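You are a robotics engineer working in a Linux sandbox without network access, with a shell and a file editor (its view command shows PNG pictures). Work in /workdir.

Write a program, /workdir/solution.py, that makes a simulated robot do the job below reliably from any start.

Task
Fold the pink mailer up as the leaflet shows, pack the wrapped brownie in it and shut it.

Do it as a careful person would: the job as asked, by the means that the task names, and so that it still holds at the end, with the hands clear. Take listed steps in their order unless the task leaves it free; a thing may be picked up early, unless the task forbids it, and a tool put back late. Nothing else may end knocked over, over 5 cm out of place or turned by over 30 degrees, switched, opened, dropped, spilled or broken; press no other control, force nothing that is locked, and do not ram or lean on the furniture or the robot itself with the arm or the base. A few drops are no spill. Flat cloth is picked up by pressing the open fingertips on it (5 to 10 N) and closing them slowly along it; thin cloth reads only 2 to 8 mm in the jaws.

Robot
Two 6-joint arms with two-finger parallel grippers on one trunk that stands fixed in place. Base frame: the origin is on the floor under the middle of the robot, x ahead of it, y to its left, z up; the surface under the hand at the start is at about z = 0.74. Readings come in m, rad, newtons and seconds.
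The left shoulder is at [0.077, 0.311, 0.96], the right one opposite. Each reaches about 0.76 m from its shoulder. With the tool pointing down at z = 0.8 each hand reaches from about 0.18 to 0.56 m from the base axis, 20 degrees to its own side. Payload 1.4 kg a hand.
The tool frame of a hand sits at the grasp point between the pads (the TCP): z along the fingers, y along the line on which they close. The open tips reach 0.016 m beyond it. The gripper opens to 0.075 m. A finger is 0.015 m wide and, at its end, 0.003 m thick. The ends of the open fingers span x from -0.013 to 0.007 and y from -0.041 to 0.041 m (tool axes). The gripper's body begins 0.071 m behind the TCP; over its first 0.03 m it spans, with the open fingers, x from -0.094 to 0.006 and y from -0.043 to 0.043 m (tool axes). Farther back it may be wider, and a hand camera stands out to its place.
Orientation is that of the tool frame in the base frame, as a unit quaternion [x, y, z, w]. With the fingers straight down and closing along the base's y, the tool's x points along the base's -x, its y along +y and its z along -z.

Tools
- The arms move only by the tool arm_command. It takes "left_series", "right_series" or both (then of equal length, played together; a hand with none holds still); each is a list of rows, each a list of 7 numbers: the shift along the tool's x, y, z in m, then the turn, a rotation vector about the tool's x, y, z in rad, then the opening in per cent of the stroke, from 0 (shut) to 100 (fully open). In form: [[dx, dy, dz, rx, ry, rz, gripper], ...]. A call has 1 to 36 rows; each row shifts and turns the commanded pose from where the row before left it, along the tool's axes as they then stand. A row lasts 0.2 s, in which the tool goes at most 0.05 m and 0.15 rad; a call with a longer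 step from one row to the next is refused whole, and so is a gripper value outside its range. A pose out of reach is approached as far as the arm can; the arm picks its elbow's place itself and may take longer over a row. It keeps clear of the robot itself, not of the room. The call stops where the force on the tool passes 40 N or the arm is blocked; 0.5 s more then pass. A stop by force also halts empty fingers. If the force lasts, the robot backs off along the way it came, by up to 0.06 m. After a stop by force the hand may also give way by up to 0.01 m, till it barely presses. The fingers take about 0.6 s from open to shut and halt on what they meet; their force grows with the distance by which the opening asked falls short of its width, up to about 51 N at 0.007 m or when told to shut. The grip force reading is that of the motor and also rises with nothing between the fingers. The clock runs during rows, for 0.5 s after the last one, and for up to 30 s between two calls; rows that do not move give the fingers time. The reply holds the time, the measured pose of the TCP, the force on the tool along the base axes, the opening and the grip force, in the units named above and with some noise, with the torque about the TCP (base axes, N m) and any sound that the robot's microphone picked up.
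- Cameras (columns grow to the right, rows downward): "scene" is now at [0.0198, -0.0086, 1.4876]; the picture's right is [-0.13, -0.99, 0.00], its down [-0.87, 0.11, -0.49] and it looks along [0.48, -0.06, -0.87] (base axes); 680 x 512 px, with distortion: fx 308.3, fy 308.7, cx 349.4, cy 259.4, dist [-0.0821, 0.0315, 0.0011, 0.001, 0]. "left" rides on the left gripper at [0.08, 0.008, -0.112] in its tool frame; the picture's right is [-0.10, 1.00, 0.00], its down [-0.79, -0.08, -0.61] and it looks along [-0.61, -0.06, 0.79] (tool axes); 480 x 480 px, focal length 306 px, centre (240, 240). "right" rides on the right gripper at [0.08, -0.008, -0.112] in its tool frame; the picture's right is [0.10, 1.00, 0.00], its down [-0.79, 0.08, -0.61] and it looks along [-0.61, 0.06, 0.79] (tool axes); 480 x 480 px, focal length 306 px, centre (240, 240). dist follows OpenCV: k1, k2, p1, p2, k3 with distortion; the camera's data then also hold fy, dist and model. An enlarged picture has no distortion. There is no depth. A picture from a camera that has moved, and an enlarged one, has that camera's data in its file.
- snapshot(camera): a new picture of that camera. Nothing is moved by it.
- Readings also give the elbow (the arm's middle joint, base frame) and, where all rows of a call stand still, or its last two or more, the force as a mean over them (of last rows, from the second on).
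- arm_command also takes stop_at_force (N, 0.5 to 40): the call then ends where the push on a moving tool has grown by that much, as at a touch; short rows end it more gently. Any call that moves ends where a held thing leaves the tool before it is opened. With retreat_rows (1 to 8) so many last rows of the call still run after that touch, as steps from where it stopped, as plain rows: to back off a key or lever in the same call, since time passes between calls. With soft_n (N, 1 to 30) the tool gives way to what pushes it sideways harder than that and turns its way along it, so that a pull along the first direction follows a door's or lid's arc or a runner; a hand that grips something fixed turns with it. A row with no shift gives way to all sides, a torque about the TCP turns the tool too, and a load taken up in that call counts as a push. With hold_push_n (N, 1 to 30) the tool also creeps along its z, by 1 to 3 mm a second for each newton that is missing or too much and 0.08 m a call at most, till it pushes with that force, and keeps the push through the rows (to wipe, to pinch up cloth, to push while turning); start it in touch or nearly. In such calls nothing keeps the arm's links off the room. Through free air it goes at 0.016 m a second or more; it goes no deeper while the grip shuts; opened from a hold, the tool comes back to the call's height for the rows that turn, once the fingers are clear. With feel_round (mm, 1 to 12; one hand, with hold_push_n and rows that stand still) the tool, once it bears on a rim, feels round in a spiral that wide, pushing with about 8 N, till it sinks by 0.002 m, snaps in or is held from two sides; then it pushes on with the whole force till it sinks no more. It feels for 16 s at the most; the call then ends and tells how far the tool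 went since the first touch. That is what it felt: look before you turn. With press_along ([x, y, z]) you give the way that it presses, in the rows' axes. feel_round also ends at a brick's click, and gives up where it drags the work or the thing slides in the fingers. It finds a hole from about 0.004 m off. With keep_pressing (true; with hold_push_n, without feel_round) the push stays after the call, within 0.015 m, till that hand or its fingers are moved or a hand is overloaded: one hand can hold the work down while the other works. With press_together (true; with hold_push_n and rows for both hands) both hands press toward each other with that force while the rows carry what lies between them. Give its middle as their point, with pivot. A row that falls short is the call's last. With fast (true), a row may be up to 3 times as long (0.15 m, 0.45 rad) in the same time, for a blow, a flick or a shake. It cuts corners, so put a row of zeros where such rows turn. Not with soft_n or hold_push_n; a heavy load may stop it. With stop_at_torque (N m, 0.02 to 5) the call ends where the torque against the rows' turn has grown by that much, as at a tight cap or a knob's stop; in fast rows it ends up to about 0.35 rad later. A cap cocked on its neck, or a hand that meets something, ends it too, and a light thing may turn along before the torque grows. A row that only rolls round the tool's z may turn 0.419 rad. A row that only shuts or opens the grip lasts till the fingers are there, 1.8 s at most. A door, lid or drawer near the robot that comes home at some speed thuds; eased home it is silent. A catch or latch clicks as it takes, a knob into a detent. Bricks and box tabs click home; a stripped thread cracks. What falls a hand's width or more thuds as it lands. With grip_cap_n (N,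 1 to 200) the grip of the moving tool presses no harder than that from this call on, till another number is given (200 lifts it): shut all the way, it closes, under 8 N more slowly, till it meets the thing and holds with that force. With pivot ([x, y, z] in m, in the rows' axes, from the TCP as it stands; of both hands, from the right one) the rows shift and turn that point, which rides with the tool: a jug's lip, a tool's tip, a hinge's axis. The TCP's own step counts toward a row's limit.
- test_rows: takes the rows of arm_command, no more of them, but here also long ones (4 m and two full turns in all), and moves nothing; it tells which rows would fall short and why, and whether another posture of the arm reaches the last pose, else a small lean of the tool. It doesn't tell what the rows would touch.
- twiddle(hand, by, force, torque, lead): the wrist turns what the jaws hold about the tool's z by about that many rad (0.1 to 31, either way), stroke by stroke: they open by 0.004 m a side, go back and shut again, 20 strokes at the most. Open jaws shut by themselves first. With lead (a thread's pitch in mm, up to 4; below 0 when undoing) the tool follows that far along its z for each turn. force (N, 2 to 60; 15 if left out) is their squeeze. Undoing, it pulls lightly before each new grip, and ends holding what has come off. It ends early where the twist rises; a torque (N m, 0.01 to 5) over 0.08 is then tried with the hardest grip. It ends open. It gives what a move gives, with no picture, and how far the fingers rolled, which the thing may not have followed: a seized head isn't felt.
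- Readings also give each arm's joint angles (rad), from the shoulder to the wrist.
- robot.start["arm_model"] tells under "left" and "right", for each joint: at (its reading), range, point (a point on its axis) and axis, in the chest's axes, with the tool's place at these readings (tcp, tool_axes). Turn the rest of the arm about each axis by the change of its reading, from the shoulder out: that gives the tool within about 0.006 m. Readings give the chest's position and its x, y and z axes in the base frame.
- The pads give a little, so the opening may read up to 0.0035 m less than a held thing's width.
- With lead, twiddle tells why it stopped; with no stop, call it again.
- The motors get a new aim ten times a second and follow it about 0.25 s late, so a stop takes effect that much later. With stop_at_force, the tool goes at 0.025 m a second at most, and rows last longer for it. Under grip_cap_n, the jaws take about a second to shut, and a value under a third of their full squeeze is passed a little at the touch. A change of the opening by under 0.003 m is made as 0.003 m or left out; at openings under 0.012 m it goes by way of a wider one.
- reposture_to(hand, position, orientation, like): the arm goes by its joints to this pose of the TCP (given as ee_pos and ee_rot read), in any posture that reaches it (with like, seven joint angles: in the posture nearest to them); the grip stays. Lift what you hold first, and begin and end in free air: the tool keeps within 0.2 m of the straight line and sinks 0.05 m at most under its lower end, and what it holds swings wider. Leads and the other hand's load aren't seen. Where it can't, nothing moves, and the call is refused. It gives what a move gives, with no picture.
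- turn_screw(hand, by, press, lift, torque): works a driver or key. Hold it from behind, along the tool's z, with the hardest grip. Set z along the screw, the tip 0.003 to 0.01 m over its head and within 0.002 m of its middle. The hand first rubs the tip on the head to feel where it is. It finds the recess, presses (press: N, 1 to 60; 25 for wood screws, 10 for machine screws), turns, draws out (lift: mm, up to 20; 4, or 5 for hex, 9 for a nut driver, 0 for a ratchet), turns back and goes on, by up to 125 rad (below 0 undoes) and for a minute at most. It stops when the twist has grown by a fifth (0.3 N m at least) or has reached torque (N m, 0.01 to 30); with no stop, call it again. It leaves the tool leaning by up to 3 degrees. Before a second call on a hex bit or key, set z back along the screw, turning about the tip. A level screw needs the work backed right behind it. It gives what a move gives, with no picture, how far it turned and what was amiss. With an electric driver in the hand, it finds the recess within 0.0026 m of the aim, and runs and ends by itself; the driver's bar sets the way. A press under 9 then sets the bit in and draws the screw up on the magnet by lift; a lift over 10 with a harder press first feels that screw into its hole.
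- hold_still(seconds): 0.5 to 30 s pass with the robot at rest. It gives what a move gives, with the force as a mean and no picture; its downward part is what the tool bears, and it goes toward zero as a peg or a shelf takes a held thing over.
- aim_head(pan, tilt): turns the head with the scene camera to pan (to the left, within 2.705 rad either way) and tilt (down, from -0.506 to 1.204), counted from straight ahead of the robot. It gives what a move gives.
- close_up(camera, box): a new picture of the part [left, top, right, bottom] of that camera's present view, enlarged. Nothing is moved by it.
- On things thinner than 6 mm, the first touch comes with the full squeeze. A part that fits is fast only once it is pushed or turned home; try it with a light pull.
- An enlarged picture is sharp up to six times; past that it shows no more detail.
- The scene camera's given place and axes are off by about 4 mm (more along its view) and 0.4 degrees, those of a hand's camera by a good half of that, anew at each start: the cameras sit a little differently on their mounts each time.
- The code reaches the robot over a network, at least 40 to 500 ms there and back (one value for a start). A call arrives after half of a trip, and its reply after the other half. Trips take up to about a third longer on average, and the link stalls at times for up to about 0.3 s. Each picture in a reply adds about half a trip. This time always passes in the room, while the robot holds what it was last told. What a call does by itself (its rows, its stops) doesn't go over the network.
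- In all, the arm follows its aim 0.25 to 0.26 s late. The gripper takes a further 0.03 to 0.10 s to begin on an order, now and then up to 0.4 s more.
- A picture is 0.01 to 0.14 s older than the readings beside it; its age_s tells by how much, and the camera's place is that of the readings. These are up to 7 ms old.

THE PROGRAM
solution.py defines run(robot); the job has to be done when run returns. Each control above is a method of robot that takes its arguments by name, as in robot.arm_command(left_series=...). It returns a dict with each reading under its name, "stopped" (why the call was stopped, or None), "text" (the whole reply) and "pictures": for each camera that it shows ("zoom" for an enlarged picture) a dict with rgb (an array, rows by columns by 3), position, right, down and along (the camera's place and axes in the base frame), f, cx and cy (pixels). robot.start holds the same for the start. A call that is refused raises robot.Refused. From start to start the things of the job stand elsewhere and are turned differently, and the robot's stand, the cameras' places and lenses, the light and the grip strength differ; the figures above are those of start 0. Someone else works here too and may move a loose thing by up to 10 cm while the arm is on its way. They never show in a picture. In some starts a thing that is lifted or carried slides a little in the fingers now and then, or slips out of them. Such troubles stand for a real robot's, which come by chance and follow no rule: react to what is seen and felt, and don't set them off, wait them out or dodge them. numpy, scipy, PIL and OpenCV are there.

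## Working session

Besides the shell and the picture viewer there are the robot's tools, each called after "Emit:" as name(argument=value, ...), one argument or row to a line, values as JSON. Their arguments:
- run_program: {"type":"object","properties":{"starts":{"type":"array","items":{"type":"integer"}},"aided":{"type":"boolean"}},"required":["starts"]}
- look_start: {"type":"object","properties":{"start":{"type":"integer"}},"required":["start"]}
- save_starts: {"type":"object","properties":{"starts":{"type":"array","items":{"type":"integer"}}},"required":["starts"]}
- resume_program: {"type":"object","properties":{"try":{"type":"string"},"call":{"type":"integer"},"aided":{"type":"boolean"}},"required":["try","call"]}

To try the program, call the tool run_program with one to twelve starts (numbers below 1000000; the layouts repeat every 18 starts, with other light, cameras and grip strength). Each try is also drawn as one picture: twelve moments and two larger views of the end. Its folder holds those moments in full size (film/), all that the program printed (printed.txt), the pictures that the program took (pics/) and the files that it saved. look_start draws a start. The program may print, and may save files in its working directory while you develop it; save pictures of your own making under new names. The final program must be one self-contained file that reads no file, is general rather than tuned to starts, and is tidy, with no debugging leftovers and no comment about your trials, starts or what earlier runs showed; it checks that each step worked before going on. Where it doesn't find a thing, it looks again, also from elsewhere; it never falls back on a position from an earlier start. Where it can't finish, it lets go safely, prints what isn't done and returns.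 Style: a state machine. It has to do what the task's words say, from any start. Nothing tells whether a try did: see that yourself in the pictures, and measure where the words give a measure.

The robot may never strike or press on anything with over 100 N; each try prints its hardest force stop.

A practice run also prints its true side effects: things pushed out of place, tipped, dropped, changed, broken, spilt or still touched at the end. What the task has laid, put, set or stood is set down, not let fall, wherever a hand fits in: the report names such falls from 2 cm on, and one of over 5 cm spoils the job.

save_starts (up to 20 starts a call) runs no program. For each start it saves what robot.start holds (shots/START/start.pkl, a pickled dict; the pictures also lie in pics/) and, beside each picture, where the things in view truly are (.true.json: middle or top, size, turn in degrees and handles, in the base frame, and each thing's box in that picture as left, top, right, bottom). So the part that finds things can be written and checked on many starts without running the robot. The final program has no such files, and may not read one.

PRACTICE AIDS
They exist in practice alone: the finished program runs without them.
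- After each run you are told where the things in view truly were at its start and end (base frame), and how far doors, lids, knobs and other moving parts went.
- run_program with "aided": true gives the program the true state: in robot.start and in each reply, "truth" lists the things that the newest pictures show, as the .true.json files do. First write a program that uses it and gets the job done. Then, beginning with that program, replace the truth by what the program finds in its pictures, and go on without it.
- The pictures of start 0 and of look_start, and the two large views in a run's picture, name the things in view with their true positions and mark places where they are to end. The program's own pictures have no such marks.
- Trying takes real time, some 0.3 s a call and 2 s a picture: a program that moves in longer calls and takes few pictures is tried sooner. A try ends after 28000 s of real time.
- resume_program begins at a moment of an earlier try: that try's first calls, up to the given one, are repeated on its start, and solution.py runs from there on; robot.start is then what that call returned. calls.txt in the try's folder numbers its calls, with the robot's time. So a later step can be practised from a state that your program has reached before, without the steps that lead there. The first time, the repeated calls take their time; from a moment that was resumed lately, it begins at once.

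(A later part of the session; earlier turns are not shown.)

```bash
cd /workdir && cat src/e_job*
```

```text
# ------------------------------------------------------------ working on it
# Places on the mailer are in mm and are given for the right hand; the left hand gets their mirror image.
# A hand's lean is (out, near, spin) in degrees: its body leans out to its own side and near to the robot,
# and spin turns its camera from the robot's side to its own side.

SQUARE = -90 * DEG
FLAT_PLACE = np.array([0.33, 0, SQUARE])              # here the hands reach the flat lid
WORK_PLACE = np.array([0.39, 0, SQUARE])              # and here they have room in front of the front wall
# Place and lean of the hand for each calibration picture.
VIEWS = [((70, -20, 150), (10, 10, 0)), ((60, 20, 90), (0, 0, 70)), ((90, 30, 70), (45, 0, 0)), ((-10, 0, 90), (25, 0, 90)),
         ((120, 0, 90), (20, 0, -40)), ((30, -60, 80), (10, -15, 10)), ((40, -70, 110), (35, 35, -20)),
         ((110, -60, 70), (50, -10, 40)), ((20, 40, 100), (15, 30, 30)), ((0, -50, 70), (5, 0, 0))]
# Spots at which a finger can press on the flat blank.
PRESS_SPOTS = {name: [(u * MM, v * MM, CARD) for u in range(-190, 191, 10) for v in range(-100, 261, 10)
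                      if cv2.pointPolygonTest(np.float32(outline), (u, v), True) > 12] for name, (*_, outline) in PANELS.items()}
SLIDING = 0.38                                        # friction of the card on the table
GENTLE = 4                                            # N of grip that leave no dent in the brownie
WEIGHT = 1.0                                          # N, of the brownie
LOCKED = 90, 81, 99                                   # the creases of a side wall whose tabs are home
ON_WALL, ON_LID = (38, 0, 90), (60, 0, 90)            # leans for pinching the front wall and the standing lid
SETBACKS = 10
ramp = np.interp


def leaning(arm, out, near, spin):
    return rot(X * arm.side * out * DEG) @ rot(-Y * near * DEG) @ rot(Z * arm.side * spin * DEG) @ facing(-Z, -X)


def edge_on(out, near):
    """This lean, spun so that the finger's end lies level: a corner of it would dig into the card."""
    return out, near, -np.arctan2(np.sin(near * DEG), np.tan(out * DEG)) / DEG


def on(name, point, angles):
    """Where a point of the flat blank goes when the creases are folded so."""
    return apply(fold(angles)[name], np.array(point) * MM) / MM


def turned(name, direction, angles):
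    return fold(angles)[name][:3, :3] @ np.array(direction, float)


def backed(T, distance):
    return T @ pose(-Z * distance * MM)


class Bench:
    """The robot at the table, and the small skills that the job's steps are made of."""

    def __init__(self, robot):
        self.robot, self.hands, self.eyes = robot, Hands(robot), Eyes(robot)
        self.left, self.right = self.hands.both

    @property
    def mailer(self):
        return self.eyes.mailer

    def at(self, arm, point, lean, gap=0):
        """Pose with a finger's end at this point: the outer finger of this gap, or the inner one of a gap below 0."""
        place = pose(np.array(point) * [arm.side, 1, 1] * MM, rot(-Z * SQUARE) @ leaning(arm, *lean))
        return self.mailer.frame @ place @ pose(Y * arm.side * gap / 2 * MM)

    def along(self, arm, direction):
        return self.mailer.frame[:3, :3] @ (np.array(direction, float) * [arm.side, 1, 1])

    def beside(self, arm, T, shift):
        return shifted(T, self.along(arm, shift) * MM)

    def lag(self, arm):
        """By how many mm the fingertips have fallen short of their goal."""
        return np.linalg.norm(arm.goal[:3, 3] - arm.tip[:3, 3]) / MM

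    def go(self, arm, *steps):
        self.hands.move({arm: list(steps)})

    def glide(self, arm, *steps):
        self.hands.glide({arm: list(steps)})

    def place(self, arm, *steps):
        self.hands.place({arm: list(steps)})

    def leave(self, arm, shift):
        """Stop pushing and move off."""
        self.go(arm, Step(rows=2), Step(self.beside(arm, arm.goal, shift)))

    def let_go(self, arm, opening, distance=90):
        """Stop pushing, open, and draw back along the fingers."""
        self.go(arm, Step(arm.tip, rows=2))
        self.hands.grip(arm, opening)
        self.go(arm, Step(backed(arm.goal, distance)))

    def park(self, *arms):
        """Move out sideways, then to where the hands hide nothing."""
        paths = {}
        for arm in arms:
            x, y, z = arm.goal[:3, 3]
            aside = pose([min(x, 0.45), -arm.side * max(-arm.side * y, 0.22), max(z, TABLE_Z + 0.13)], leaning(arm, 20, 15, 0))
            rest = pose([0.27, -0.33 * arm.side, TABLE_Z + 0.19], leaning(arm, 0, 0, 0))
            paths[arm] = [Step(aside, 25), Step(rest, 35)] if z < TABLE_Z + 0.18 else [Step(rest, 35)]
        self.hands.move(paths)

    def hold_down(self, arm, point, lean, force, above=60):
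        """Press the flat card onto the table with shut fingers."""
        self.go(arm, Step(self.at(arm, (*point, above), lean), 30, 0))
        self.glide(arm, Step(self.at(arm, (*point, 11), lean), 15))
        self.go(arm, Step(self.at(arm, (*point, 3), lean), 4), Step(push=-force * Z, rows=2))

    def pinch(self, arm, point, lean, opening):
        """Take a standing panel between the fingers."""
        target = self.at(arm, point, lean)
        self.go(arm, Step(backed(target, 85), 25, opening))
        self.glide(arm, Step(target, 15))
        self.hands.grip(arm, 0)
        require(arm.gap > 1.2, "the fingers missed the card")

    def calibrate(self, arms, views):
        """Learn the arms' errors from their own cameras' views of the flat blank; tells whether it lay still."""
        middle = on_table([np.clip(self.mailer.x[0], 0.34, 0.4), np.clip(self.mailer.x[1], -0.05, 0.1), SQUARE])
        before = {arm: arm.terms for arm in arms}
        for arm in arms:
            seen, ends = [], ([], [])
            for point, lean in views:
                target = pose(apply(middle, np.array(point) * [arm.side, 1, 1] * MM), leaning(arm, *lean))
                if not arm.reaches(target):
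                    continue
                self.glide(arm, Step(target, 25, OPEN), Step())
                picture = Picture(self.robot.snapshot(camera=arm.name)["pictures"][arm.name], gripper=True)
                arm.refine(arm.q, picture.pose @ inv(arm.mount), 30)
                picture.pose = arm.camera
                camera = self.mailer.locate_camera(picture, 0.01, 0.1, (40, 30, 20, 14, 8, 5, 3, 3))
                if camera is not None and np.linalg.norm(camera[:3, 3] - picture.pose[:3, 3]) < 0.035:
                    seen.append((arm.q, arm.way, camera))
                    arm.calibrate(seen)
                for found, corner in zip(ends, TIP_CORNERS):
                    found.append(finger_end(picture, picture.pixels(apply(inv(arm.mount), corner))))
            arm.find_tips(picture, [[end for end in found if end is not None] for found in ends])
            arm.known = len(seen) if seen and arm.calibrate(seen) < 0.002 else 0
            self.park(arm)
        if self.eyes.measure() > 0.002:
            for arm in arms:
                arm.terms, arm.known = before[arm], 0
                arm.goal = arm.tip
        return all(arm.known >= 0.6 * len(views) for arm in arms)

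    def short_of_leaflet(self, x):
        """This place for the flat blank, or as much nearer the robot as keeps its lid off what stands behind."""
        room, edge = self.eyes.table.room(), RIM[RIM_PANEL == NAMES.index("tuck")]
        places = [x - X * back for back in np.arange(0, 0.06, 0.003)]
        return next((p for p in places if room(apply(on_table(p), edge)) > 0.006), places[-1])

    def drag_to(self, target):
        """Slide and turn the blank, stage by stage, under a finger of each hand."""
        for _ in range(10):
            miss = target - self.mailer.x
            miss[2] = (miss[2] + np.pi) % (2 * np.pi) - np.pi
            if (np.abs(miss) < [0.009, 0.015, 5.5 * DEG]).all():
                return
            goal = self.mailer.x + miss / max(1, abs(miss[2]) / (28 * DEG), np.linalg.norm(miss[:2]) / 0.16)
            self.drag(self.short_of_leaflet(goal) if self.mailer["back"] < 30 else goal)
            self.eyes.measure()
        raise Trouble("the blank does not follow the fingers")

    def drag(self, goal, force=12):
        def pressing(arm, point):
            lean = ramp(-point[1] * arm.side, [0.14, 0.38], [42, 12]), ramp(point[0], [0.28, 0.34, 0.5], [-12, 0, 20])
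            return pose(point, leaning(arm, *edge_on(*lean)))

        start, end, half = (on_table(x) for x in (self.mailer.x, goal, (self.mailer.x + goal) / 2))
        moves = fold(self.mailer.angles)
        spots = np.array([spot for name, spots in PRESS_SPOTS.items() if moves[name][2, 2] > 0.99 for spot in spots])
        strokes = {}
        for arm in self.hands.both:
            ideal = [np.clip(half[0, 3] - 0.01, 0.31, 0.42), min(half[1, 3] - 0.145 * arm.side, 0.36), TABLE_Z]
            for spot in sorted(spots, key=lambda spot: np.linalg.norm(apply(half, spot) - ideal)):
                strokes[arm] = [pressing(arm, apply(frame, spot)) for frame in (start, end)]
                if all(arm.reaches(T) and T[0, 3] > 0.285 for T in strokes[arm]):
                    break
            else:
                raise Trouble("the blank is out of reach")
        self.hands.move({arm: [Step(backed(a, 70), 30, 0)] for arm, (a, _) in strokes.items()})
        self.hands.glide({arm: [Step(shifted(a, 0.01 * Z), 15)] for arm, (a, _) in strokes.items()})
        self.hands.move({arm: [Step(a, 4), Step(push=-force * Z, rows=2)] for arm, (a, _) in strokes.items()})
        rows = int(max(np.linalg.norm(b[:3, 3] - a[:3, 3]) for a, b in strokes.values()) / 0.008) + 1
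        paths = {}
        for arm, (a, b) in strokes.items():
            way = unit(b[:3, 3] - a[:3, 3] + 1e-9)
            pull, b = force * (SLIDING * way - Z), shifted(b, 0.004 * way)
            paths[arm] = [Step(push=pull, rows=2), Step(b, 8, push=pull, rows=rows), Step(push=-force * Z, rows=2),
                          Step(rows=2), Step(backed(b, 70))]
        self.hands.move(paths)
        self.mailer.x = np.array(goal)

    def scoop(self, arm, name, edge, lift):
        """Push an open finger against a flat flap's edge, and bend the flap up with this force till it stays up."""
        flap, own = "right " + name, f"{arm.name} {name}"
        lean = 10, ramp(self.mailer.x[0] + edge[1] * MM, [0.47, 0.52], [0, 8]), 0

        def on_edge(angle, shift=(0, 0, 0)):
            return self.at(arm, on(flap, (*edge, 0.5), {flap: angle}) + shift, lean, OPEN)

        def push(angle, inward, upward):
            return self.along(arm, turned(flap, (-inward, 0, upward), {flap: angle}))

        for force in 5 + 1.3 * lift + np.array([0, 1.5, 0.5, 2.5, 1.5]):
            if self.mailer[own] > 9:
                break
            now = max(self.mailer[own], 0)
            down = ramp(now, [1, 3], [-2, 0])
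            self.go(arm, Step(on_edge(now, (7, 0, 45)), 30, OPEN))
            self.place(arm, Step(on_edge(now, (6, 0, 6.5)), 12))
            self.go(arm, Step(on_edge(now, (6, 0, -0.5)), 3, push=down * Z, rows=3),
                    Step(on_edge(now, (-2, 0, -0.5)), 3, push=push(now, 2, down)),
                    Step(on_edge(now), 3, push=push(now, force, 0.75 * down), rows=3))
            self.go(arm, *[Step(on_edge(t), 10, push=push(t, force * ramp(t, [15, 40], [1, 0.6]), ramp(t, [0, 15], [0, lift])))
                           for t in np.linspace(now, 45, 7)[1:]])
            self.go(arm, Step(rows=2), Step(self.beside(arm, arm.goal, (20, 0, 12)), 10),
                    Step(self.at(arm, (edge[0] + 90, min(edge[1], 140), 80), (20, 15, 0), OPEN)))
            self.eyes.measure({own: 16})
        require(self.mailer[own] > 9, f"the {name} does not come up")

    def fold_ears(self, arm):
        for which in ("front", "back"):
            self.fold_ear(arm, which)

    def fold_ear(self, arm, which):
        """Fold an ear in, and so much farther that it springs back to about square."""
        name, ear = f"{arm.name} {which} ear", f"right {which} ear"

        def step(angle, force):
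            angles = {"front": 90, "back": self.mailer["back"], ear: angle}
            if which == "back":
                lean = [ramp(angle, [90, 135], ends) for ends in ((45, 15), (30, 45), (0, 30))]
            else:
                lean = ramp(angle, [130, 165], [60, 65]), 3, 0
            point = on(ear, (123, 78 if which == "back" else -78, ramp(angle, [90, 165], [-4, -1])), angles)
            return Step(self.at(arm, point, lean), 12, 0, self.along(arm, turned(ear, (0, 0, force), angles)))

        for force in (1.1, 2, 3):
            if self.mailer[name] > 76:
                break
            first = min(self.mailer[name], 70) - 22
            near = self.beside(arm, step(first, 0).pose, (50, 0, 25))
            self.go(arm, Step(self.beside(arm, near, (20, -40 if which == "back" else 0, 15)), 25, 0), Step(near))
            self.glide(arm, step(first, 0))
            self.go(arm, *[step(angle, force) for angle in np.r_[np.linspace(first, 90, 9)[1:], np.linspace(90, 165, 7)[1:]]])
            self.go(arm, *[step(angle, max(0, angle - 90) / 70) for angle in np.linspace(165, 70, 7)[1:]])
            self.leave(arm, (70, 0, 30))
            self.eyes.measure({"back": self.mailer["back"], f"{arm.name} front ear": 88, name: 88})
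        require(self.mailer[name] > 76, f"the {name} does not stay in")

    def roll_side(self, arm, holder):
        """Raise a side wall and roll its inner half over the ears, between the open fingers."""
        def step(outer, over):
            top = ramp(over, [0, 26, 113, 159, 180], [0, 13, 99, 99, 70])
            angles = {"right outer": outer, "right top": top, "right inner": over - top}
            point = on("right inner", (ramp(over, [30, 90], [185, 199]), -5, -1.5), angles)
            reach = point - (90.5, -5, 37)            # from where the other finger bears on the outer wall
            out, gap = min(60, np.arctan2(reach[2], -reach[0]) / DEG), np.linalg.norm(reach)
            if over < 60:
                out, gap = ramp(outer, [0, 45], [57, 60]), ramp(outer + over, [40, 110], [0, 58])
            if out < -4:
                out, gap = -4, (60 - point[2]) * 0.07 - reach[0]
            point[2] = max(point[2], 4)
            push = turned("right inner", (0, 0, ramp(over, [10, 25, 90, 150, 165], [1.2, 3, 2.2, 2.2, 0])), angles)
            push = push * [ramp(over, [90, 115], [1, 0]), 1, 1] - Z * ramp(over, [105, 120, 150, 162], [0, 3, 3, 0])
            return Step(self.at(arm, point, (out, ramp(outer, [0, 60], [15, 30]), 0), -gap), 8, gap, self.along(arm, push))

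        name, lean, level = arm.name + " outer", (57, 15, 0), holder.goal
        self.go(arm, Step(self.at(arm, (235, -25, 40), lean), 25, 0))
        self.glide(arm, Step(self.at(arm, (228, -35, 4), lean), 10))
        tilt = turn_about(apply(self.mailer.frame, [-0.088 * arm.side, 0, 0]), -self.mailer.frame[:3, 1] * arm.side * 7 * DEG)
        self.go(holder, Step(rows=2), Step(shifted(tilt @ level, 0.003 * Z), 4, rows=4), Step(rows=2))
        self.go(arm, Step(self.at(arm, (185, -25, 4), lean), 8))
        self.go(holder, Step(level, 4, rows=4), Step(push=-5 * Z, rows=2))
        self.eyes.measure({"back": 90, "front": 89, name: max(self.mailer[name], 8)})
        require(min(self.mailer["back"], self.mailer["front"]) > 82 and holder.gap > 1.2, "the walls have slipped from the hand")
        require(self.mailer[name] > 3, "the side flap did not come up")
        self.go(arm, *[step(t, min(8, t / 2)) for t in range(0, 91, 10)], *[step(90, over) for over in range(20, 91, 10)])
        self.go(arm, *[step(90, over) for over in range(100, 151, 10)])
        self.go(arm, *[step(90, over) for over in (156, 162, 168, 174, 180, 180)])
        self.mailer.angles.update(zip((name, arm.name + " top", arm.name + " inner"), LOCKED))

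    def lock_side(self, arm):
        """Pinch the rolled wall lightly and draw it down, till its tabs click into the floor."""
        before, lean = self.hands.clicks, (0, 35, 0)
        for squeeze, push in ((9, 18), (13, 24), (6, 16), (10, 22)):
            self.go(arm, Step(self.at(arm, (85, 0, 21), lean), 6, min(arm.grip, 20), rows=2), Step(rows=2))
            self.hands.grip(arm, 0, squeeze)
            require(5 < arm.gap < 16, "the side wall is not between the fingers")
            self.go(arm, Step(push=-push * Z, rows=3), Step(push=-push * Z, rows=2))
            self.go(arm, Step(arm.tip, rows=2))
            if self.hands.clicks > before:
                return
            self.hands.grip(arm, arm.gap + 5)
        raise Trouble("the tabs did not click")

    def take_brownie(self, tilts):
        """Grip it gently, the hand tilted along it by one of these angles; returns its pose in the hand."""
        arm, place = self.right, on_table(self.eyes.brownie)
        for tilt, turn in itertools.product(tilts, (0, np.pi)):
            lying = place @ pose(R=rot(Z * turn))
            grasp = lying @ pose([-0.004, 0, 0.011], facing(-Z, -X) @ rot(-Y * tilt * DEG))
            if arm.reaches(grasp) and arm.reaches(backed(grasp, 70)):
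                break
        else:
            raise Trouble("the brownie is out of reach")
        self.go(arm, Step(backed(grasp, 70), 25, OPEN))
        self.place(arm, Step(backed(grasp, 40), 15))
        self.glide(arm, Step(grasp, 10))
        self.hands.grip(arm, 38, GENTLE)
        require(self.holds_brownie, "the fingers missed the brownie")
        self.in_hand, arm.load = inv(grasp) @ lying, WEIGHT

    @property
    def holds_brownie(self):
        return self.right.grip == 38 and 47 < self.right.gap < 58

    def set_brownie(self, x, height):
        """Carry it at this height to x and set it down."""
        arm = self.right
        ends = [on_table(x + Z * turn) @ inv(self.in_hand) for turn in (0, np.pi)]
        end = min(ends, key=lambda T: (not arm.reaches(T), np.linalg.norm(gap6(arm.goal, T)[3:])))
        self.go(arm, Step(shifted(arm.goal, Z * (end[2, 3] + height - arm.goal[2, 3])), 8), Step(shifted(end, Z * height), 15))
        require(self.holds_brownie, "the brownie slipped")
        self.place(arm, Step(shifted(end, 0.004 * Z), 8))
        self.go(arm, Step(end, 3), Step(rows=2))
        self.hands.grip(arm, OPEN, GENTLE)
        self.go(arm, Step(backed(end, 70), 15))
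        self.hands.grip(arm, OPEN)

    def bear_on(self, arm, step, stages, force, most, others=lambda value: {}, within=2.5):
        """Follow step(value, force) stage by stage, bearing on the card as hard as it needs; returns that force."""
        for values in stages:
            self.hands.move({arm: [step(value, force) for value in values], **others(values[-1])})
            direction = unit(step(values[-1], 2).push - step(values[-1], 1).push)
            while True:
                behind = (arm.goal[:3, 3] - arm.tip[:3, 3]) @ direction
                more = 0.7 * arm.stiffness(direction) * behind
                if behind < within * MM or force == most:
                    force = float(np.clip(force + more, 0.5, most))
                    break
                force = min(force + max(more, 0.8), most)
                self.go(arm, *[step(values[-1], force)] * 2)
            require(behind < 0.015, "the card does not give way")
        return force

    def on_tuck(self, arm, lid, tuck, push, gap=None):
        """The near finger on the tuck and the far one behind the lid; push is along the tuck and onto it."""
        angles, lean = {"back": 90, "lid": lid, "tuck": tuck}, (42, ramp(lid, [0, 70], [ramp(tuck, [0, 112], [0, -6]), 35]), 90)
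        point = on("tuck", (-15, ramp(tuck, [20, 70], [268, 259]), -ramp(tuck, [0, 60, 90, 110], [7, 4.5, 4, 3])), angles)
        if gap is None:
            normal, across = turned("lid", -Z, angles), rot(-Z * SQUARE) @ leaning(self.right, *lean) @ -Y
            gap = (normal @ (on("lid", (0, 200, 0), angles) - point) + ramp(lid, [40, 70], [3, 0])) / (normal @ across)
        return Step(self.at(arm, point, lean, -gap), 8, gap, self.along(arm, turned("tuck", (0, *push), angles)))

    def on_lid(self, arm, lid, near, gap, force):
        """The far finger on the lid, near its front edge."""
        angles = {"back": 90, "lid": lid}
        return Step(self.at(arm, on("lid", (-15, 194, -3.5), angles), (42, near, 90), gap), 6, gap,
                    self.along(arm, turned("lid", (0, 0, force), angles)))

    def squeeze_wing(self, arm):
        """Fold a wing right over onto the lid, so that it springs back to a little past square."""
        def step(angle):
            angles = {"back": 90, "right wing": angle}
            point = on("right wing", (ramp(angle, [90, 150], [116, 110]), 170, 0), angles) + Y * ramp(angle, [0, 70, 110], [4, 2.5, 0])
            gap = max(ramp(angle, [110, 140], [70, 58.5]) - point[1], 4)
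            push = turned("right wing", (0, 0, ramp(angle, [0, 12], [0, 2.1])), angles)
            push *= ramp(angle, [140, 165], [1, 0]), ramp(angle, [110, 135], [1, 0]), 1
            return Step(self.at(arm, point, (ramp(angle, [60, 150], [60, 77]), 0, 90), -gap), 8, gap, self.along(arm, push))

        self.go(arm, Step(self.at(arm, (150, 60, 135), ON_LID), grip=8), Step(self.at(arm, (145, 72, 130), ON_LID)))
        self.glide(arm, step(-12))
        self.go(arm, *map(step, np.linspace(0, 90, 10)))
        self.go(arm, *map(step, np.linspace(100, 165, 8)))
        self.hands.grip(arm, 0)
        require(4 < arm.gap < 12, f"the {arm.name} wing is not between the fingers")
        self.mailer.angles[arm.name + " wing"] = 172

    def release_wing(self, arm):
        self.hands.grip(arm, 12)
        self.go(arm, Step(self.at(arm, (46, 60, 114), (75, 0, 90), 66), 8, 66), Step(self.at(arm, (100, 62, 122), (68, 0, 90), 66), 12),
                Step(self.at(arm, (150, 58, 130), ON_LID, 66)))
        self.mailer.angles[arm.name + " wing"] = 103
```

```bash
cd /workdir && cat src/f_states*
```

```text
# --------------------------------------------------------------- the states

class Job(Bench):
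    """The state machine. Each state does one step, checks it, and returns the next state."""

    def __init__(self, robot):
        super().__init__(robot)
        self.state, self.setbacks, self.packed = self.find_things, 0, False

    def run(self):
        while self.state:
            self.advance()

    def advance(self):
        try:
            self.state = self.state()
        except (Trouble, self.robot.Refused) as trouble:
            print(f"{self.state.__name__}: {trouble}")
            self.setbacks += 1
            self.state = self.recover if self.setbacks < SETBACKS else self.give_up if self.state != self.give_up else None

    def find_things(self):
        self.park(*self.hands.both)
        for pan in (0, 0.4, -0.4):
            self.eyes.face(pan)
            self.mailer.search(self.eyes.view, np.arange(-180, 180, 4) * DEG)
            self.eyes.mailer = self.eyes.fit_mailer(self.mailer, [])
            if self.mailer.met > 0.5 and self.eyes.find_brownie():
                break
        else:
            raise Trouble("the mailer and the brownie are not both to be seen")
        self.eyes.face()
        self.eyes.measure()
        self.eyes.true_up()
        self.eyes.map_table()
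        return self.clear_brownie

    def brownie_spot(self):
        """A place for the brownie that is clear of the blank's way and of the hands' work: its own, if that will do."""
        goal = self.short_of_leaflet(FLAT_PLACE) if self.mailer["back"] < 30 else WORK_PLACE
        way = [shape for t in np.linspace(0, 1, 9) for shape in outlines(on_table(self.mailer.x + t * (goal - self.mailer.x)), self.mailer.angles)]
        room = self.eyes.table.room(way)
        spots = [np.array([x, y, SQUARE]) for x in np.arange(0.5, 0.551, 0.01) for y in np.arange(-0.36, -0.179, 0.01)]

        def cost(x):
            corners = block(on_table(x), 0.1, 0.06, 0)
            return 5 * max(0, 0.03 - room(corners)) + np.linalg.norm(x[:2] - (0.52, -0.205))

        corners = block(on_table(self.eyes.brownie), *BROWNIE)
        if corners[:, 0].min() > 0.468 and corners[:, 1].max() < -0.135 and room(corners) > 0.008:
            return self.eyes.brownie
        return min(spots, key=cost)

    def clear_brownie(self):
        require(self.eyes.find_brownie(), "the brownie is not to be seen")
        self.spot = self.brownie_spot()
        if self.spot is self.eyes.brownie:
            return self.square_up
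        if not self.right.known:
            require(self.calibrate([self.right], VIEWS[:5]), "the right hand's camera did not agree with the scene")
            return self.clear_brownie
        self.take_brownie((0, 12, -15, -28))
        self.set_brownie(self.spot, 0.012)
        self.park(self.right)
        require(self.eyes.brownie_near(self.spot), "the brownie is not where it was put")
        self.eyes.measure()
        return self.square_up

    def square_up(self):
        if self.mailer["back"] > 10:
            return self.raise_back
        self.drag_to(self.short_of_leaflet(FLAT_PLACE))
        if min(self.left.known, self.right.known) < 6:
            self.park(*self.hands.both)
            self.eyes.measure()
            require(self.calibrate(self.hands.both, VIEWS), "the hands' cameras did not agree with the scene")
        return self.lift_wing

    def lift_wing(self):
        """Bend the left wing up, to get a finger under the lid."""
        self.hold_down(self.right, (50, 172), (12, 14, 0), 22)
        self.eyes.measure()
        self.scoop(self.left, "wing", (126, 174), 3.8)
        self.leave(self.right, (20, -20, 40))
        return self.lift_lid

    def lift_lid(self):
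        """Slide an open finger under the wing and the lid, and bend the back wall so that it stays off the table."""
        arm, holder, lean = self.left, self.right, (70, 0, 0)

        def step(angle, force):
            angles = {"back": angle}
            point = on("lid", (60, ramp(angle, [0, 70], [175, 150]), -2), angles)
            return Step(self.at(arm, np.maximum(point, (-999, -999, 3)), lean, OPEN), 10, OPEN,
                        self.along(arm, turned("lid", (0, 0, force), angles)))

        self.hold_down(holder, (45, -20), (35, ramp(self.mailer.x[0], [0.29, 0.34], [10, 25]), 90), 22, 45)
        self.eyes.measure()
        self.go(arm, Step(self.at(arm, (150, 175, 30), lean, OPEN), grip=OPEN))
        self.place(arm, Step(self.at(arm, (136, 175, 3.5), lean, OPEN), 10))
        self.go(arm, Step(self.at(arm, (100, 175, 3), lean, OPEN), 6, push=self.along(arm, -X)),
                Step(step(0, 0).pose, 4, push=self.along(arm, -2.5 * X)))
        self.go(arm, *[step(angle, 1.6) for angle in np.linspace(0, 72, 13)[1:]],
                *[step(angle, max(0, angle - 35) / 25) for angle in np.linspace(72, 18, 7)[1:]])
        self.leave(arm, (110, 0, 5))
        self.leave(holder, (0, 0, 30))
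        self.eyes.measure({"back": 33})
        require(self.mailer["back"] > 22, "the lid did not come up")
        return self.raise_back

    def raise_back(self):
        """Swing the back wall so far over that it springs back to nearly upright."""
        arm, holder = self.left, self.right

        def step(angle, share=1.0):
            angles = {"back": angle, "lid": share * ramp(angle, [100, 125], [5, 0])}
            point = on("lid", (ramp(angle, [30, 120], [62, 50]), ramp(angle, [0, 90, 130], [185, 150, 104]), -4), angles)
            lean = ramp(angle, [0, 15, 50, 110], [57, 68, 72, 50]), ramp(angle, [90, 120], [0, -5]), 0
            downward = ramp(angle, [50, 90, 150, 160], [0, 0.5, 0.55, 0.5])     # this keeps the blank from sliding
            push = turned("lid", (0, -downward, 1), angles) * share * ramp(angle, [100, 130, 140, 160], [1.3, 3.1, 3.8, 21])
            return Step(self.at(arm, point, lean), 12, 0, self.along(arm, push))

        self.hold_down(holder, (128, -15), (48, 0, 0), 19, 33)
        self.eyes.measure({"back": self.mailer["back"]})
        now = self.mailer["back"]
        entry = step(max(now - 14, 12), 0)
        self.go(arm, Step(self.beside(arm, entry.pose, (110, 0, 0)), 25, 0))
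        self.glide(arm, entry)
        self.go(arm, *[step(angle, ramp(angle - now, [0, 30], [0, 1])) for angle in np.linspace(now - 7, 140, 22)[1:]])
        self.go(arm, *map(step, (147, 147, 153, 153, 160, 160, 160, 160)))
        self.go(arm, *[step(angle, ramp(angle, [75, 115], [0, 1])) for angle in np.linspace(160, 62, 18)[1:]])
        self.leave(arm, (110, 0, 0))
        self.leave(holder, (30, 0, 50))
        self.go(arm, Step(self.at(arm, (200, 0, 100), (45, 0, 0)), 30))
        self.eyes.measure({"back": 84, "left back ear": -18, "right back ear": -18})
        require(self.mailer["back"] > 70, "the back wall does not stay up")
        return self.bend_front

    def bend_front(self):
        """Get a finger under the front wall by way of its ear, and bend the wall so that it stays off the table."""
        arm, holder, lean = self.right, self.left, (65, 0, 0)
        self.drag_to(WORK_PLACE)
        self.hold_down(holder, (15, -18), (45, 0, 90), 22)
        self.eyes.measure()
        if self.mailer["front"] > 18:
            return self.raise_front

        def step(angle, share=1.0):
            point = np.maximum(on("front", (70, -106, -2), {"front": angle}), (-999, -999, 3))
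            push = turned("front", (0, 0, share * ramp(angle, [0, 10], [0, 6.5])), {"front": angle})
            lean = ramp(angle, [0, 15, 60], [65, 68, 62]), 0, ramp(angle, [15, 60], [0, -20])
            return Step(self.at(arm, point, lean, OPEN), 8, OPEN, self.along(arm, push))

        self.scoop(arm, "front ear", (137.4, -80), 1.1)
        self.go(arm, Step(self.at(arm, (158, -95, 30), lean, OPEN), grip=OPEN))
        self.place(arm, Step(self.at(arm, (146, -95, 4), lean, OPEN), 10))
        self.go(arm, Step(self.at(arm, (92, -106, 3), lean, OPEN), 6, push=self.along(arm, -X)))
        self.go(arm, Step(self.at(arm, (72, -106, 3), lean, OPEN), 4, push=self.along(arm, -4 * X)))
        self.go(arm, *map(step, np.linspace(0, 30, 7)[1:]))
        self.go(arm, *map(step, np.linspace(30, 62, 6)[1:]))
        self.go(arm, *[step(angle, max(0, angle - 30) / 32) for angle in np.linspace(62, 20, 5)[1:]])
        self.leave(arm, (90, 0, 25))
        self.eyes.measure({"front": 27, "right front ear": 17})
        require(self.mailer["front"] > 18, "the front wall does not stay off the table")
        return self.raise_front

    def raise_front(self):
        """Close the right hand on the front wall, so that it holds it upright."""
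        arm = self.right

        def step(angle):
            u, v, w = on("front", (40, -114.5, 0), {"front": angle})
            gap = np.clip(-v - 45, 0, OPEN) if angle < 90 else 7
            return Step(self.at(arm, (u, v - 2 * (angle == 90), max(w - 26, 7)), ON_WALL, -gap), 8, gap,
                        self.along(arm, Y * ramp(angle, [15, 30, 70, 90], [0, 4, 3, 0])))

        first = np.clip(self.mailer["front"] - 15, 15, 45)
        entry = self.beside(arm, step(first).pose, (0, -7, 0))
        self.go(arm, Step(self.beside(arm, entry, (60, 0, 70)), 25, OPEN))
        self.glide(arm, Step(entry, 8, step(first).grip))
        self.go(arm, *map(step, np.linspace(first, 60, 7)))
        self.go(arm, *map(step, (70, 80, 90)), Step(rows=2))
        self.hands.grip(arm, 0)
        self.go(arm, Step(push=-6 * Z, rows=2))
        require(1.2 < arm.gap < 5, "the front wall is not between the fingers")
        self.leave(self.left, (70, 0, 70))
        self.go(self.left, Step(self.at(self.left, (190, -30, 80), (50, 0, 30)), 25))
        self.eyes.measure({"back": self.mailer["back"], "front": 89})
        require(self.mailer["front"] > 78, "the front wall is not upright")
        return self.fold_left_ears

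    def fold_left_ears(self):
        """Fold them in, and take the front wall over from the right hand."""
        self.fold_ears(self.left)
        self.pinch(self.left, (40, -56.5, 32), ON_WALL, 36)
        self.go(self.left, Step(push=-6 * Z, rows=2))
        self.let_go(self.right, 30)
        self.go(self.right, Step(self.at(self.right, (190, -40, 100), (50, 0, 30)), 25))
        self.eyes.measure({"back": self.mailer["back"], "front": 89})
        require(self.mailer["front"] > 78, "the front wall is not upright")
        return self.fold_right_ears

    def fold_right_ears(self):
        self.fold_ears(self.right)
        return self.hold_ears

    def hold_ears(self):
        """Draw the back wall upright by its ear, and pinch the tips of both right ears: that holds both walls."""
        arm, ear = self.right, "right back ear"

        def on_ear(spot, angle, force=0):
            """The fingers at the spot of the ear that lies at (v, w) when the wall is upright."""
            angles = {"back": angle, ear: 90}
            point = on(ear, (141.7 - spot[0], 55 + spot[1], 1.5), angles)
            return Step(self.at(arm, point, (0, 42 - (90 - angle) * 0.6, 0)), 6, push=self.along(arm, (0, -0.4 * force, -force)))

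        now = self.mailer["back"]
        above = backed(on_ear((22, 30), now).pose, 60)
        self.go(arm, Step(self.beside(arm, above, (50, 0, 10)), 25, 38), Step(above))
        self.glide(arm, Step(on_ear((22, 30), now).pose, 15))
        self.hands.grip(arm, 0, 4)
        require(arm.gap > 1.2, "the fingers missed the back ear")
        self.go(arm, *[on_ear((22, 30), angle, 1.5) for angle in np.linspace(now, 94, 5)[1:]])
        self.go(arm, Step(arm.tip, rows=2))
        for v in (7, 4, 9, 5):
            self.hands.grip(arm, 19)
            self.eyes.measure({"back": 83, "front": 89})
            self.place(arm, on_ear((v, 17), self.mailer["back"]))
            self.hands.grip(arm, 0, 6)
            self.bear_on(arm, lambda angle, force: on_ear((v, 17), angle, force), [(88.5, 88.5)], 4, 12, within=1.3)
            self.hands.grip(arm, 0)
            self.go(arm, Step(arm.tip, push=-4 * Z, rows=2))
            self.go(self.left, Step(self.left.tip, rows=2))
            self.hands.grip(self.left, 16)
            self.eyes.measure({"back": 88, "front": 88})
            if min(self.mailer["back"], self.mailer["front"]) > 85:
                break
            self.hands.grip(self.left, 0)
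            self.go(self.left, Step(self.at(self.left, (40, -56.5, 32), ON_WALL), 4, push=-6 * Z, rows=2))
        else:
            raise Trouble("the pinched ears do not hold the walls upright")
        self.let_go(self.left, 30)
        self.go(self.left, Step(self.at(self.left, (190, -40, 100), (40, 20, 20)), 25))
        self.eyes.measure({name: self.mailer[name] for name in ("back", "front", "left wing")})
        require(min(self.mailer["back"], self.mailer["front"]) > 83, "the walls have slipped from the hand")
        return self.fold_left_side

    def fold_left_side(self):
        """Bend the wing back out of the way; roll the side wall, lock it, and keep hold of it."""
        arm, lean = self.left, (35, 35, 0)
        if self.mailer["left wing"] > 3:
            self.go(arm, Step(self.at(arm, (130, 0, 130), lean), 25, 0), Step(self.at(arm, (116, 40, 122), lean)),
                    Step(self.at(arm, (114, 88, 120), lean), 8, push=self.along(arm, 2 * Y)))
            self.go(arm, Step(self.at(arm, (130, 30, 122), lean), 15), Step(self.at(arm, (190, 0, 90), lean), 25))
            self.mailer.angles["left wing"] = -2
        self.roll_side(arm, self.right)
        self.lock_side(arm)
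        self.hands.grip(arm, 0)
        self.go(arm, Step(push=-5 * Z, rows=2))
        self.let_go(self.right, 26)
        return self.fold_right_side

    def fold_right_side(self):
        arm = self.right
        if self.left.grip:
            self.pinch(self.left, (85, 5, 22), (0, 38, 0), 30)
            self.go(self.left, Step(push=-5 * Z, rows=2))
        self.go(arm, Step(self.at(arm, (190, -20, 110), (35, 35, 0)), 25))
        self.eyes.measure({name: self.mailer[name] for name in ("right front ear", "right back ear")})
        require(min(self.mailer["right front ear"], self.mailer["right back ear"]) > 55, "the right ears have come out")
        self.roll_side(arm, self.left)
        self.lock_side(arm)
        for arm in self.hands.both:
            self.let_go(arm, 24, 80)
            self.go(arm, Step(self.at(arm, (200, -30, 130), (30, 15, 60)), 25))
        self.eyes.measure({"left outer": 90, "right outer": 90})
        require(min(self.mailer["left outer"], self.mailer["right outer"]) > 80, "a side wall has sprung open")
        return self.pack

    def slide_back(self):
        """If the box has strayed, take it by a side wall and slide it to where the work is done."""
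        if (np.abs(self.mailer.x - WORK_PLACE) > [0.022, 0.03, 9 * DEG]).any():
            arm = self.left if self.mailer.x[1] > 0 else self.right
            self.pinch(arm, (85, -10, 40), (0, ramp(self.mailer.x[0], [0.3, 0.38], [15, 35]), 0), 34)
            self.go(arm, Step(on_table(WORK_PLACE) @ inv(self.mailer.frame) @ arm.goal, 8, push=-Z), Step(rows=2))
            self.let_go(arm, 24, 70)
            self.park(arm)
            self.mailer.x = WORK_PLACE.copy()
            self.eyes.measure()

    def brownie_inside(self):
        return (np.abs(apply(inv(self.mailer.frame), np.r_[self.eyes.brownie[:2], TABLE_Z])[:2]) < (0.04, 0.035)).all()

    def pack(self):
        """Set the brownie on the box's floor."""
        arm, lean = self.right, (12, 18, 90)
        self.slide_back()
        self.park(arm)
        require(self.eyes.find_brownie(), "the brownie is not to be seen")
        if not self.brownie_inside():
            self.take_brownie((12,))
            self.go(arm, Step(shifted(arm.goal, 0.015 * Z), 10), Step(self.at(arm, (215, -10, 35), lean), 15))
            self.eyes.measure()
            require(self.holds_brownie, "the brownie slipped")
            self.go(arm, Step(self.at(arm, (170, -15, 95), lean)), Step(self.at(arm, (4, -8, 92), lean)))
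            require(self.holds_brownie, "the brownie slipped")
            self.place(arm, Step(self.at(arm, (4, 13, 26), lean), 10))
            self.go(arm, Step(self.at(arm, (4, 14, 22), lean), 3, rows=2))
            self.hands.grip(arm, 59, GENTLE)
            self.go(arm, Step(self.at(arm, (4, -8, 92), lean), 15), Step(self.at(arm, (170, -30, 120), (20, 10, 90)), 25))
            self.hands.grip(arm, 59)
            self.eyes.measure()
            require(self.eyes.brownie_near(self.mailer.x) and self.brownie_inside(), "the brownie is not in the box")
        self.packed = True
        return self.fold_wings

    def fold_wings(self):
        left, right = self.hands.both
        self.go(left, Step(self.at(left, (170, 0, 140), (45, 0, 90)), 25, 38))
        self.pinch(left, (50, 56.5, 115), ON_LID, 38)
        self.go(right, Step(self.at(right, (170, 0, 140), (45, 0, 90)), 25, 8))
        self.eyes.measure()
        self.squeeze_wing(right)
        self.hands.grip(left, 9)
        self.go(left, Step(self.at(left, (140, 57, 135), ON_LID)))
        self.squeeze_wing(left)
        self.release_wing(right)
        self.eyes.measure({"right wing": 103})
        require(self.mailer["right wing"] > 88, "the wing does not stay in")
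        return self.shut_lid

    def shut_lid(self):
        """Fold the tuck over, and swing the lid down by it, so that it enters behind the front wall."""
        arm, holder, lean = self.right, self.left, (55, -2, 0)
        entry = self.on_tuck(arm, 0, -15, (0, 0), 30)
        self.go(arm, Step(self.at(arm, (150, 60, 190), (50, 3, 90)), 25, 30), Step(self.beside(arm, entry.pose, (120, 0, -10))))
        self.glide(arm, entry)
        self.bear_on(arm, lambda t, force: self.on_tuck(arm, 0, t, (0, force * min(1, t / 12)), None if t > 85 else 30 + t / 8.5),
                     [(0, 8, 16, 24), (32, 40, 48), (56, 64, 72), (80, 88, 96), (104, 112)], 4, 16,
                     lambda t: {holder: [Step(push=self.along(holder, 3 * max(0, np.cos(t * DEG)) * Y), rows=3)]})
        require(self.lag(arm) < 18, "the tuck did not fold")
        self.release_wing(holder)
        self.mailer.angles["tuck"] = 114
        self.eyes.measure()
        self.go(holder, Step(self.at(holder, (150, 85, 100), (55, 0, 45)), grip=0), Step(self.at(holder, (110, 90, 40), lean)),
                Step(self.at(holder, (10, 76, 12), lean)))
        self.place(holder, Step(self.at(holder, (10, 64.5, 6), lean), 6))
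        self.go(holder, Step(self.at(holder, (10, 64.5, 2), lean), 3, push=-10 * Z, rows=3))
        self.eyes.measure()
        force = self.bear_on(arm, lambda lid, force: self.on_tuck(arm, lid, 114, (force, 4.5)),
                             [(5, 10, 15), (20, 25, 30), (35, 40, 45), (50, 55), (60, 65), (68, 71)], 3, 8)
        require(self.lag(arm) < 14, "the tuck did not go in")
        self.go(arm, self.on_lid(arm, 73, 20, 48, force), self.on_lid(arm, 76, 5, 60, min(force, 4)))
        self.go(arm, self.on_lid(arm, 90, 5, 60, 6), self.on_lid(arm, 90, 5, 60, 12), Step(push=-12 * Z, rows=3))
        self.leave(arm, (30, 0, 70))
        self.leave(holder, (90, 30, 40))
        self.mailer.angles.update(lid=90, tuck=90)
        return self.check_shut

    def check_shut(self):
        self.park(*self.hands.both)
        self.eyes.measure({"lid": 90})
        require(self.mailer["lid"] > 86, "the lid is not shut")
        print("The brownie is packed and the mailer is shut.")

    def free_hands(self):
        """Set down what is held, let go, and get clear."""
        if self.holds_brownie:
            self.set_brownie(self.spot, max(0.012, self.right.goal[2, 3] - TABLE_Z))
        for arm in self.hands.both:
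            arm.goal, arm.push = arm.tip, np.zeros(3)
            if arm.goal[2, 3] < TABLE_Z + 0.25 and abs(arm.goal[1, 3] - self.mailer.x[1]) < 0.3:
                self.let_go(arm, min(arm.gap + 16, OPEN), 80)
            self.park(arm)

    def recover(self):
        """Let go, see how far the job has got, and take it up from there."""
        self.free_hands()
        if self.eyes.table is None:
            return self.find_things
        raise SystemExit

    def give_up(self):
        print("Not done.")
        self.free_hands()


def run(robot):
    Job(robot).run()
```

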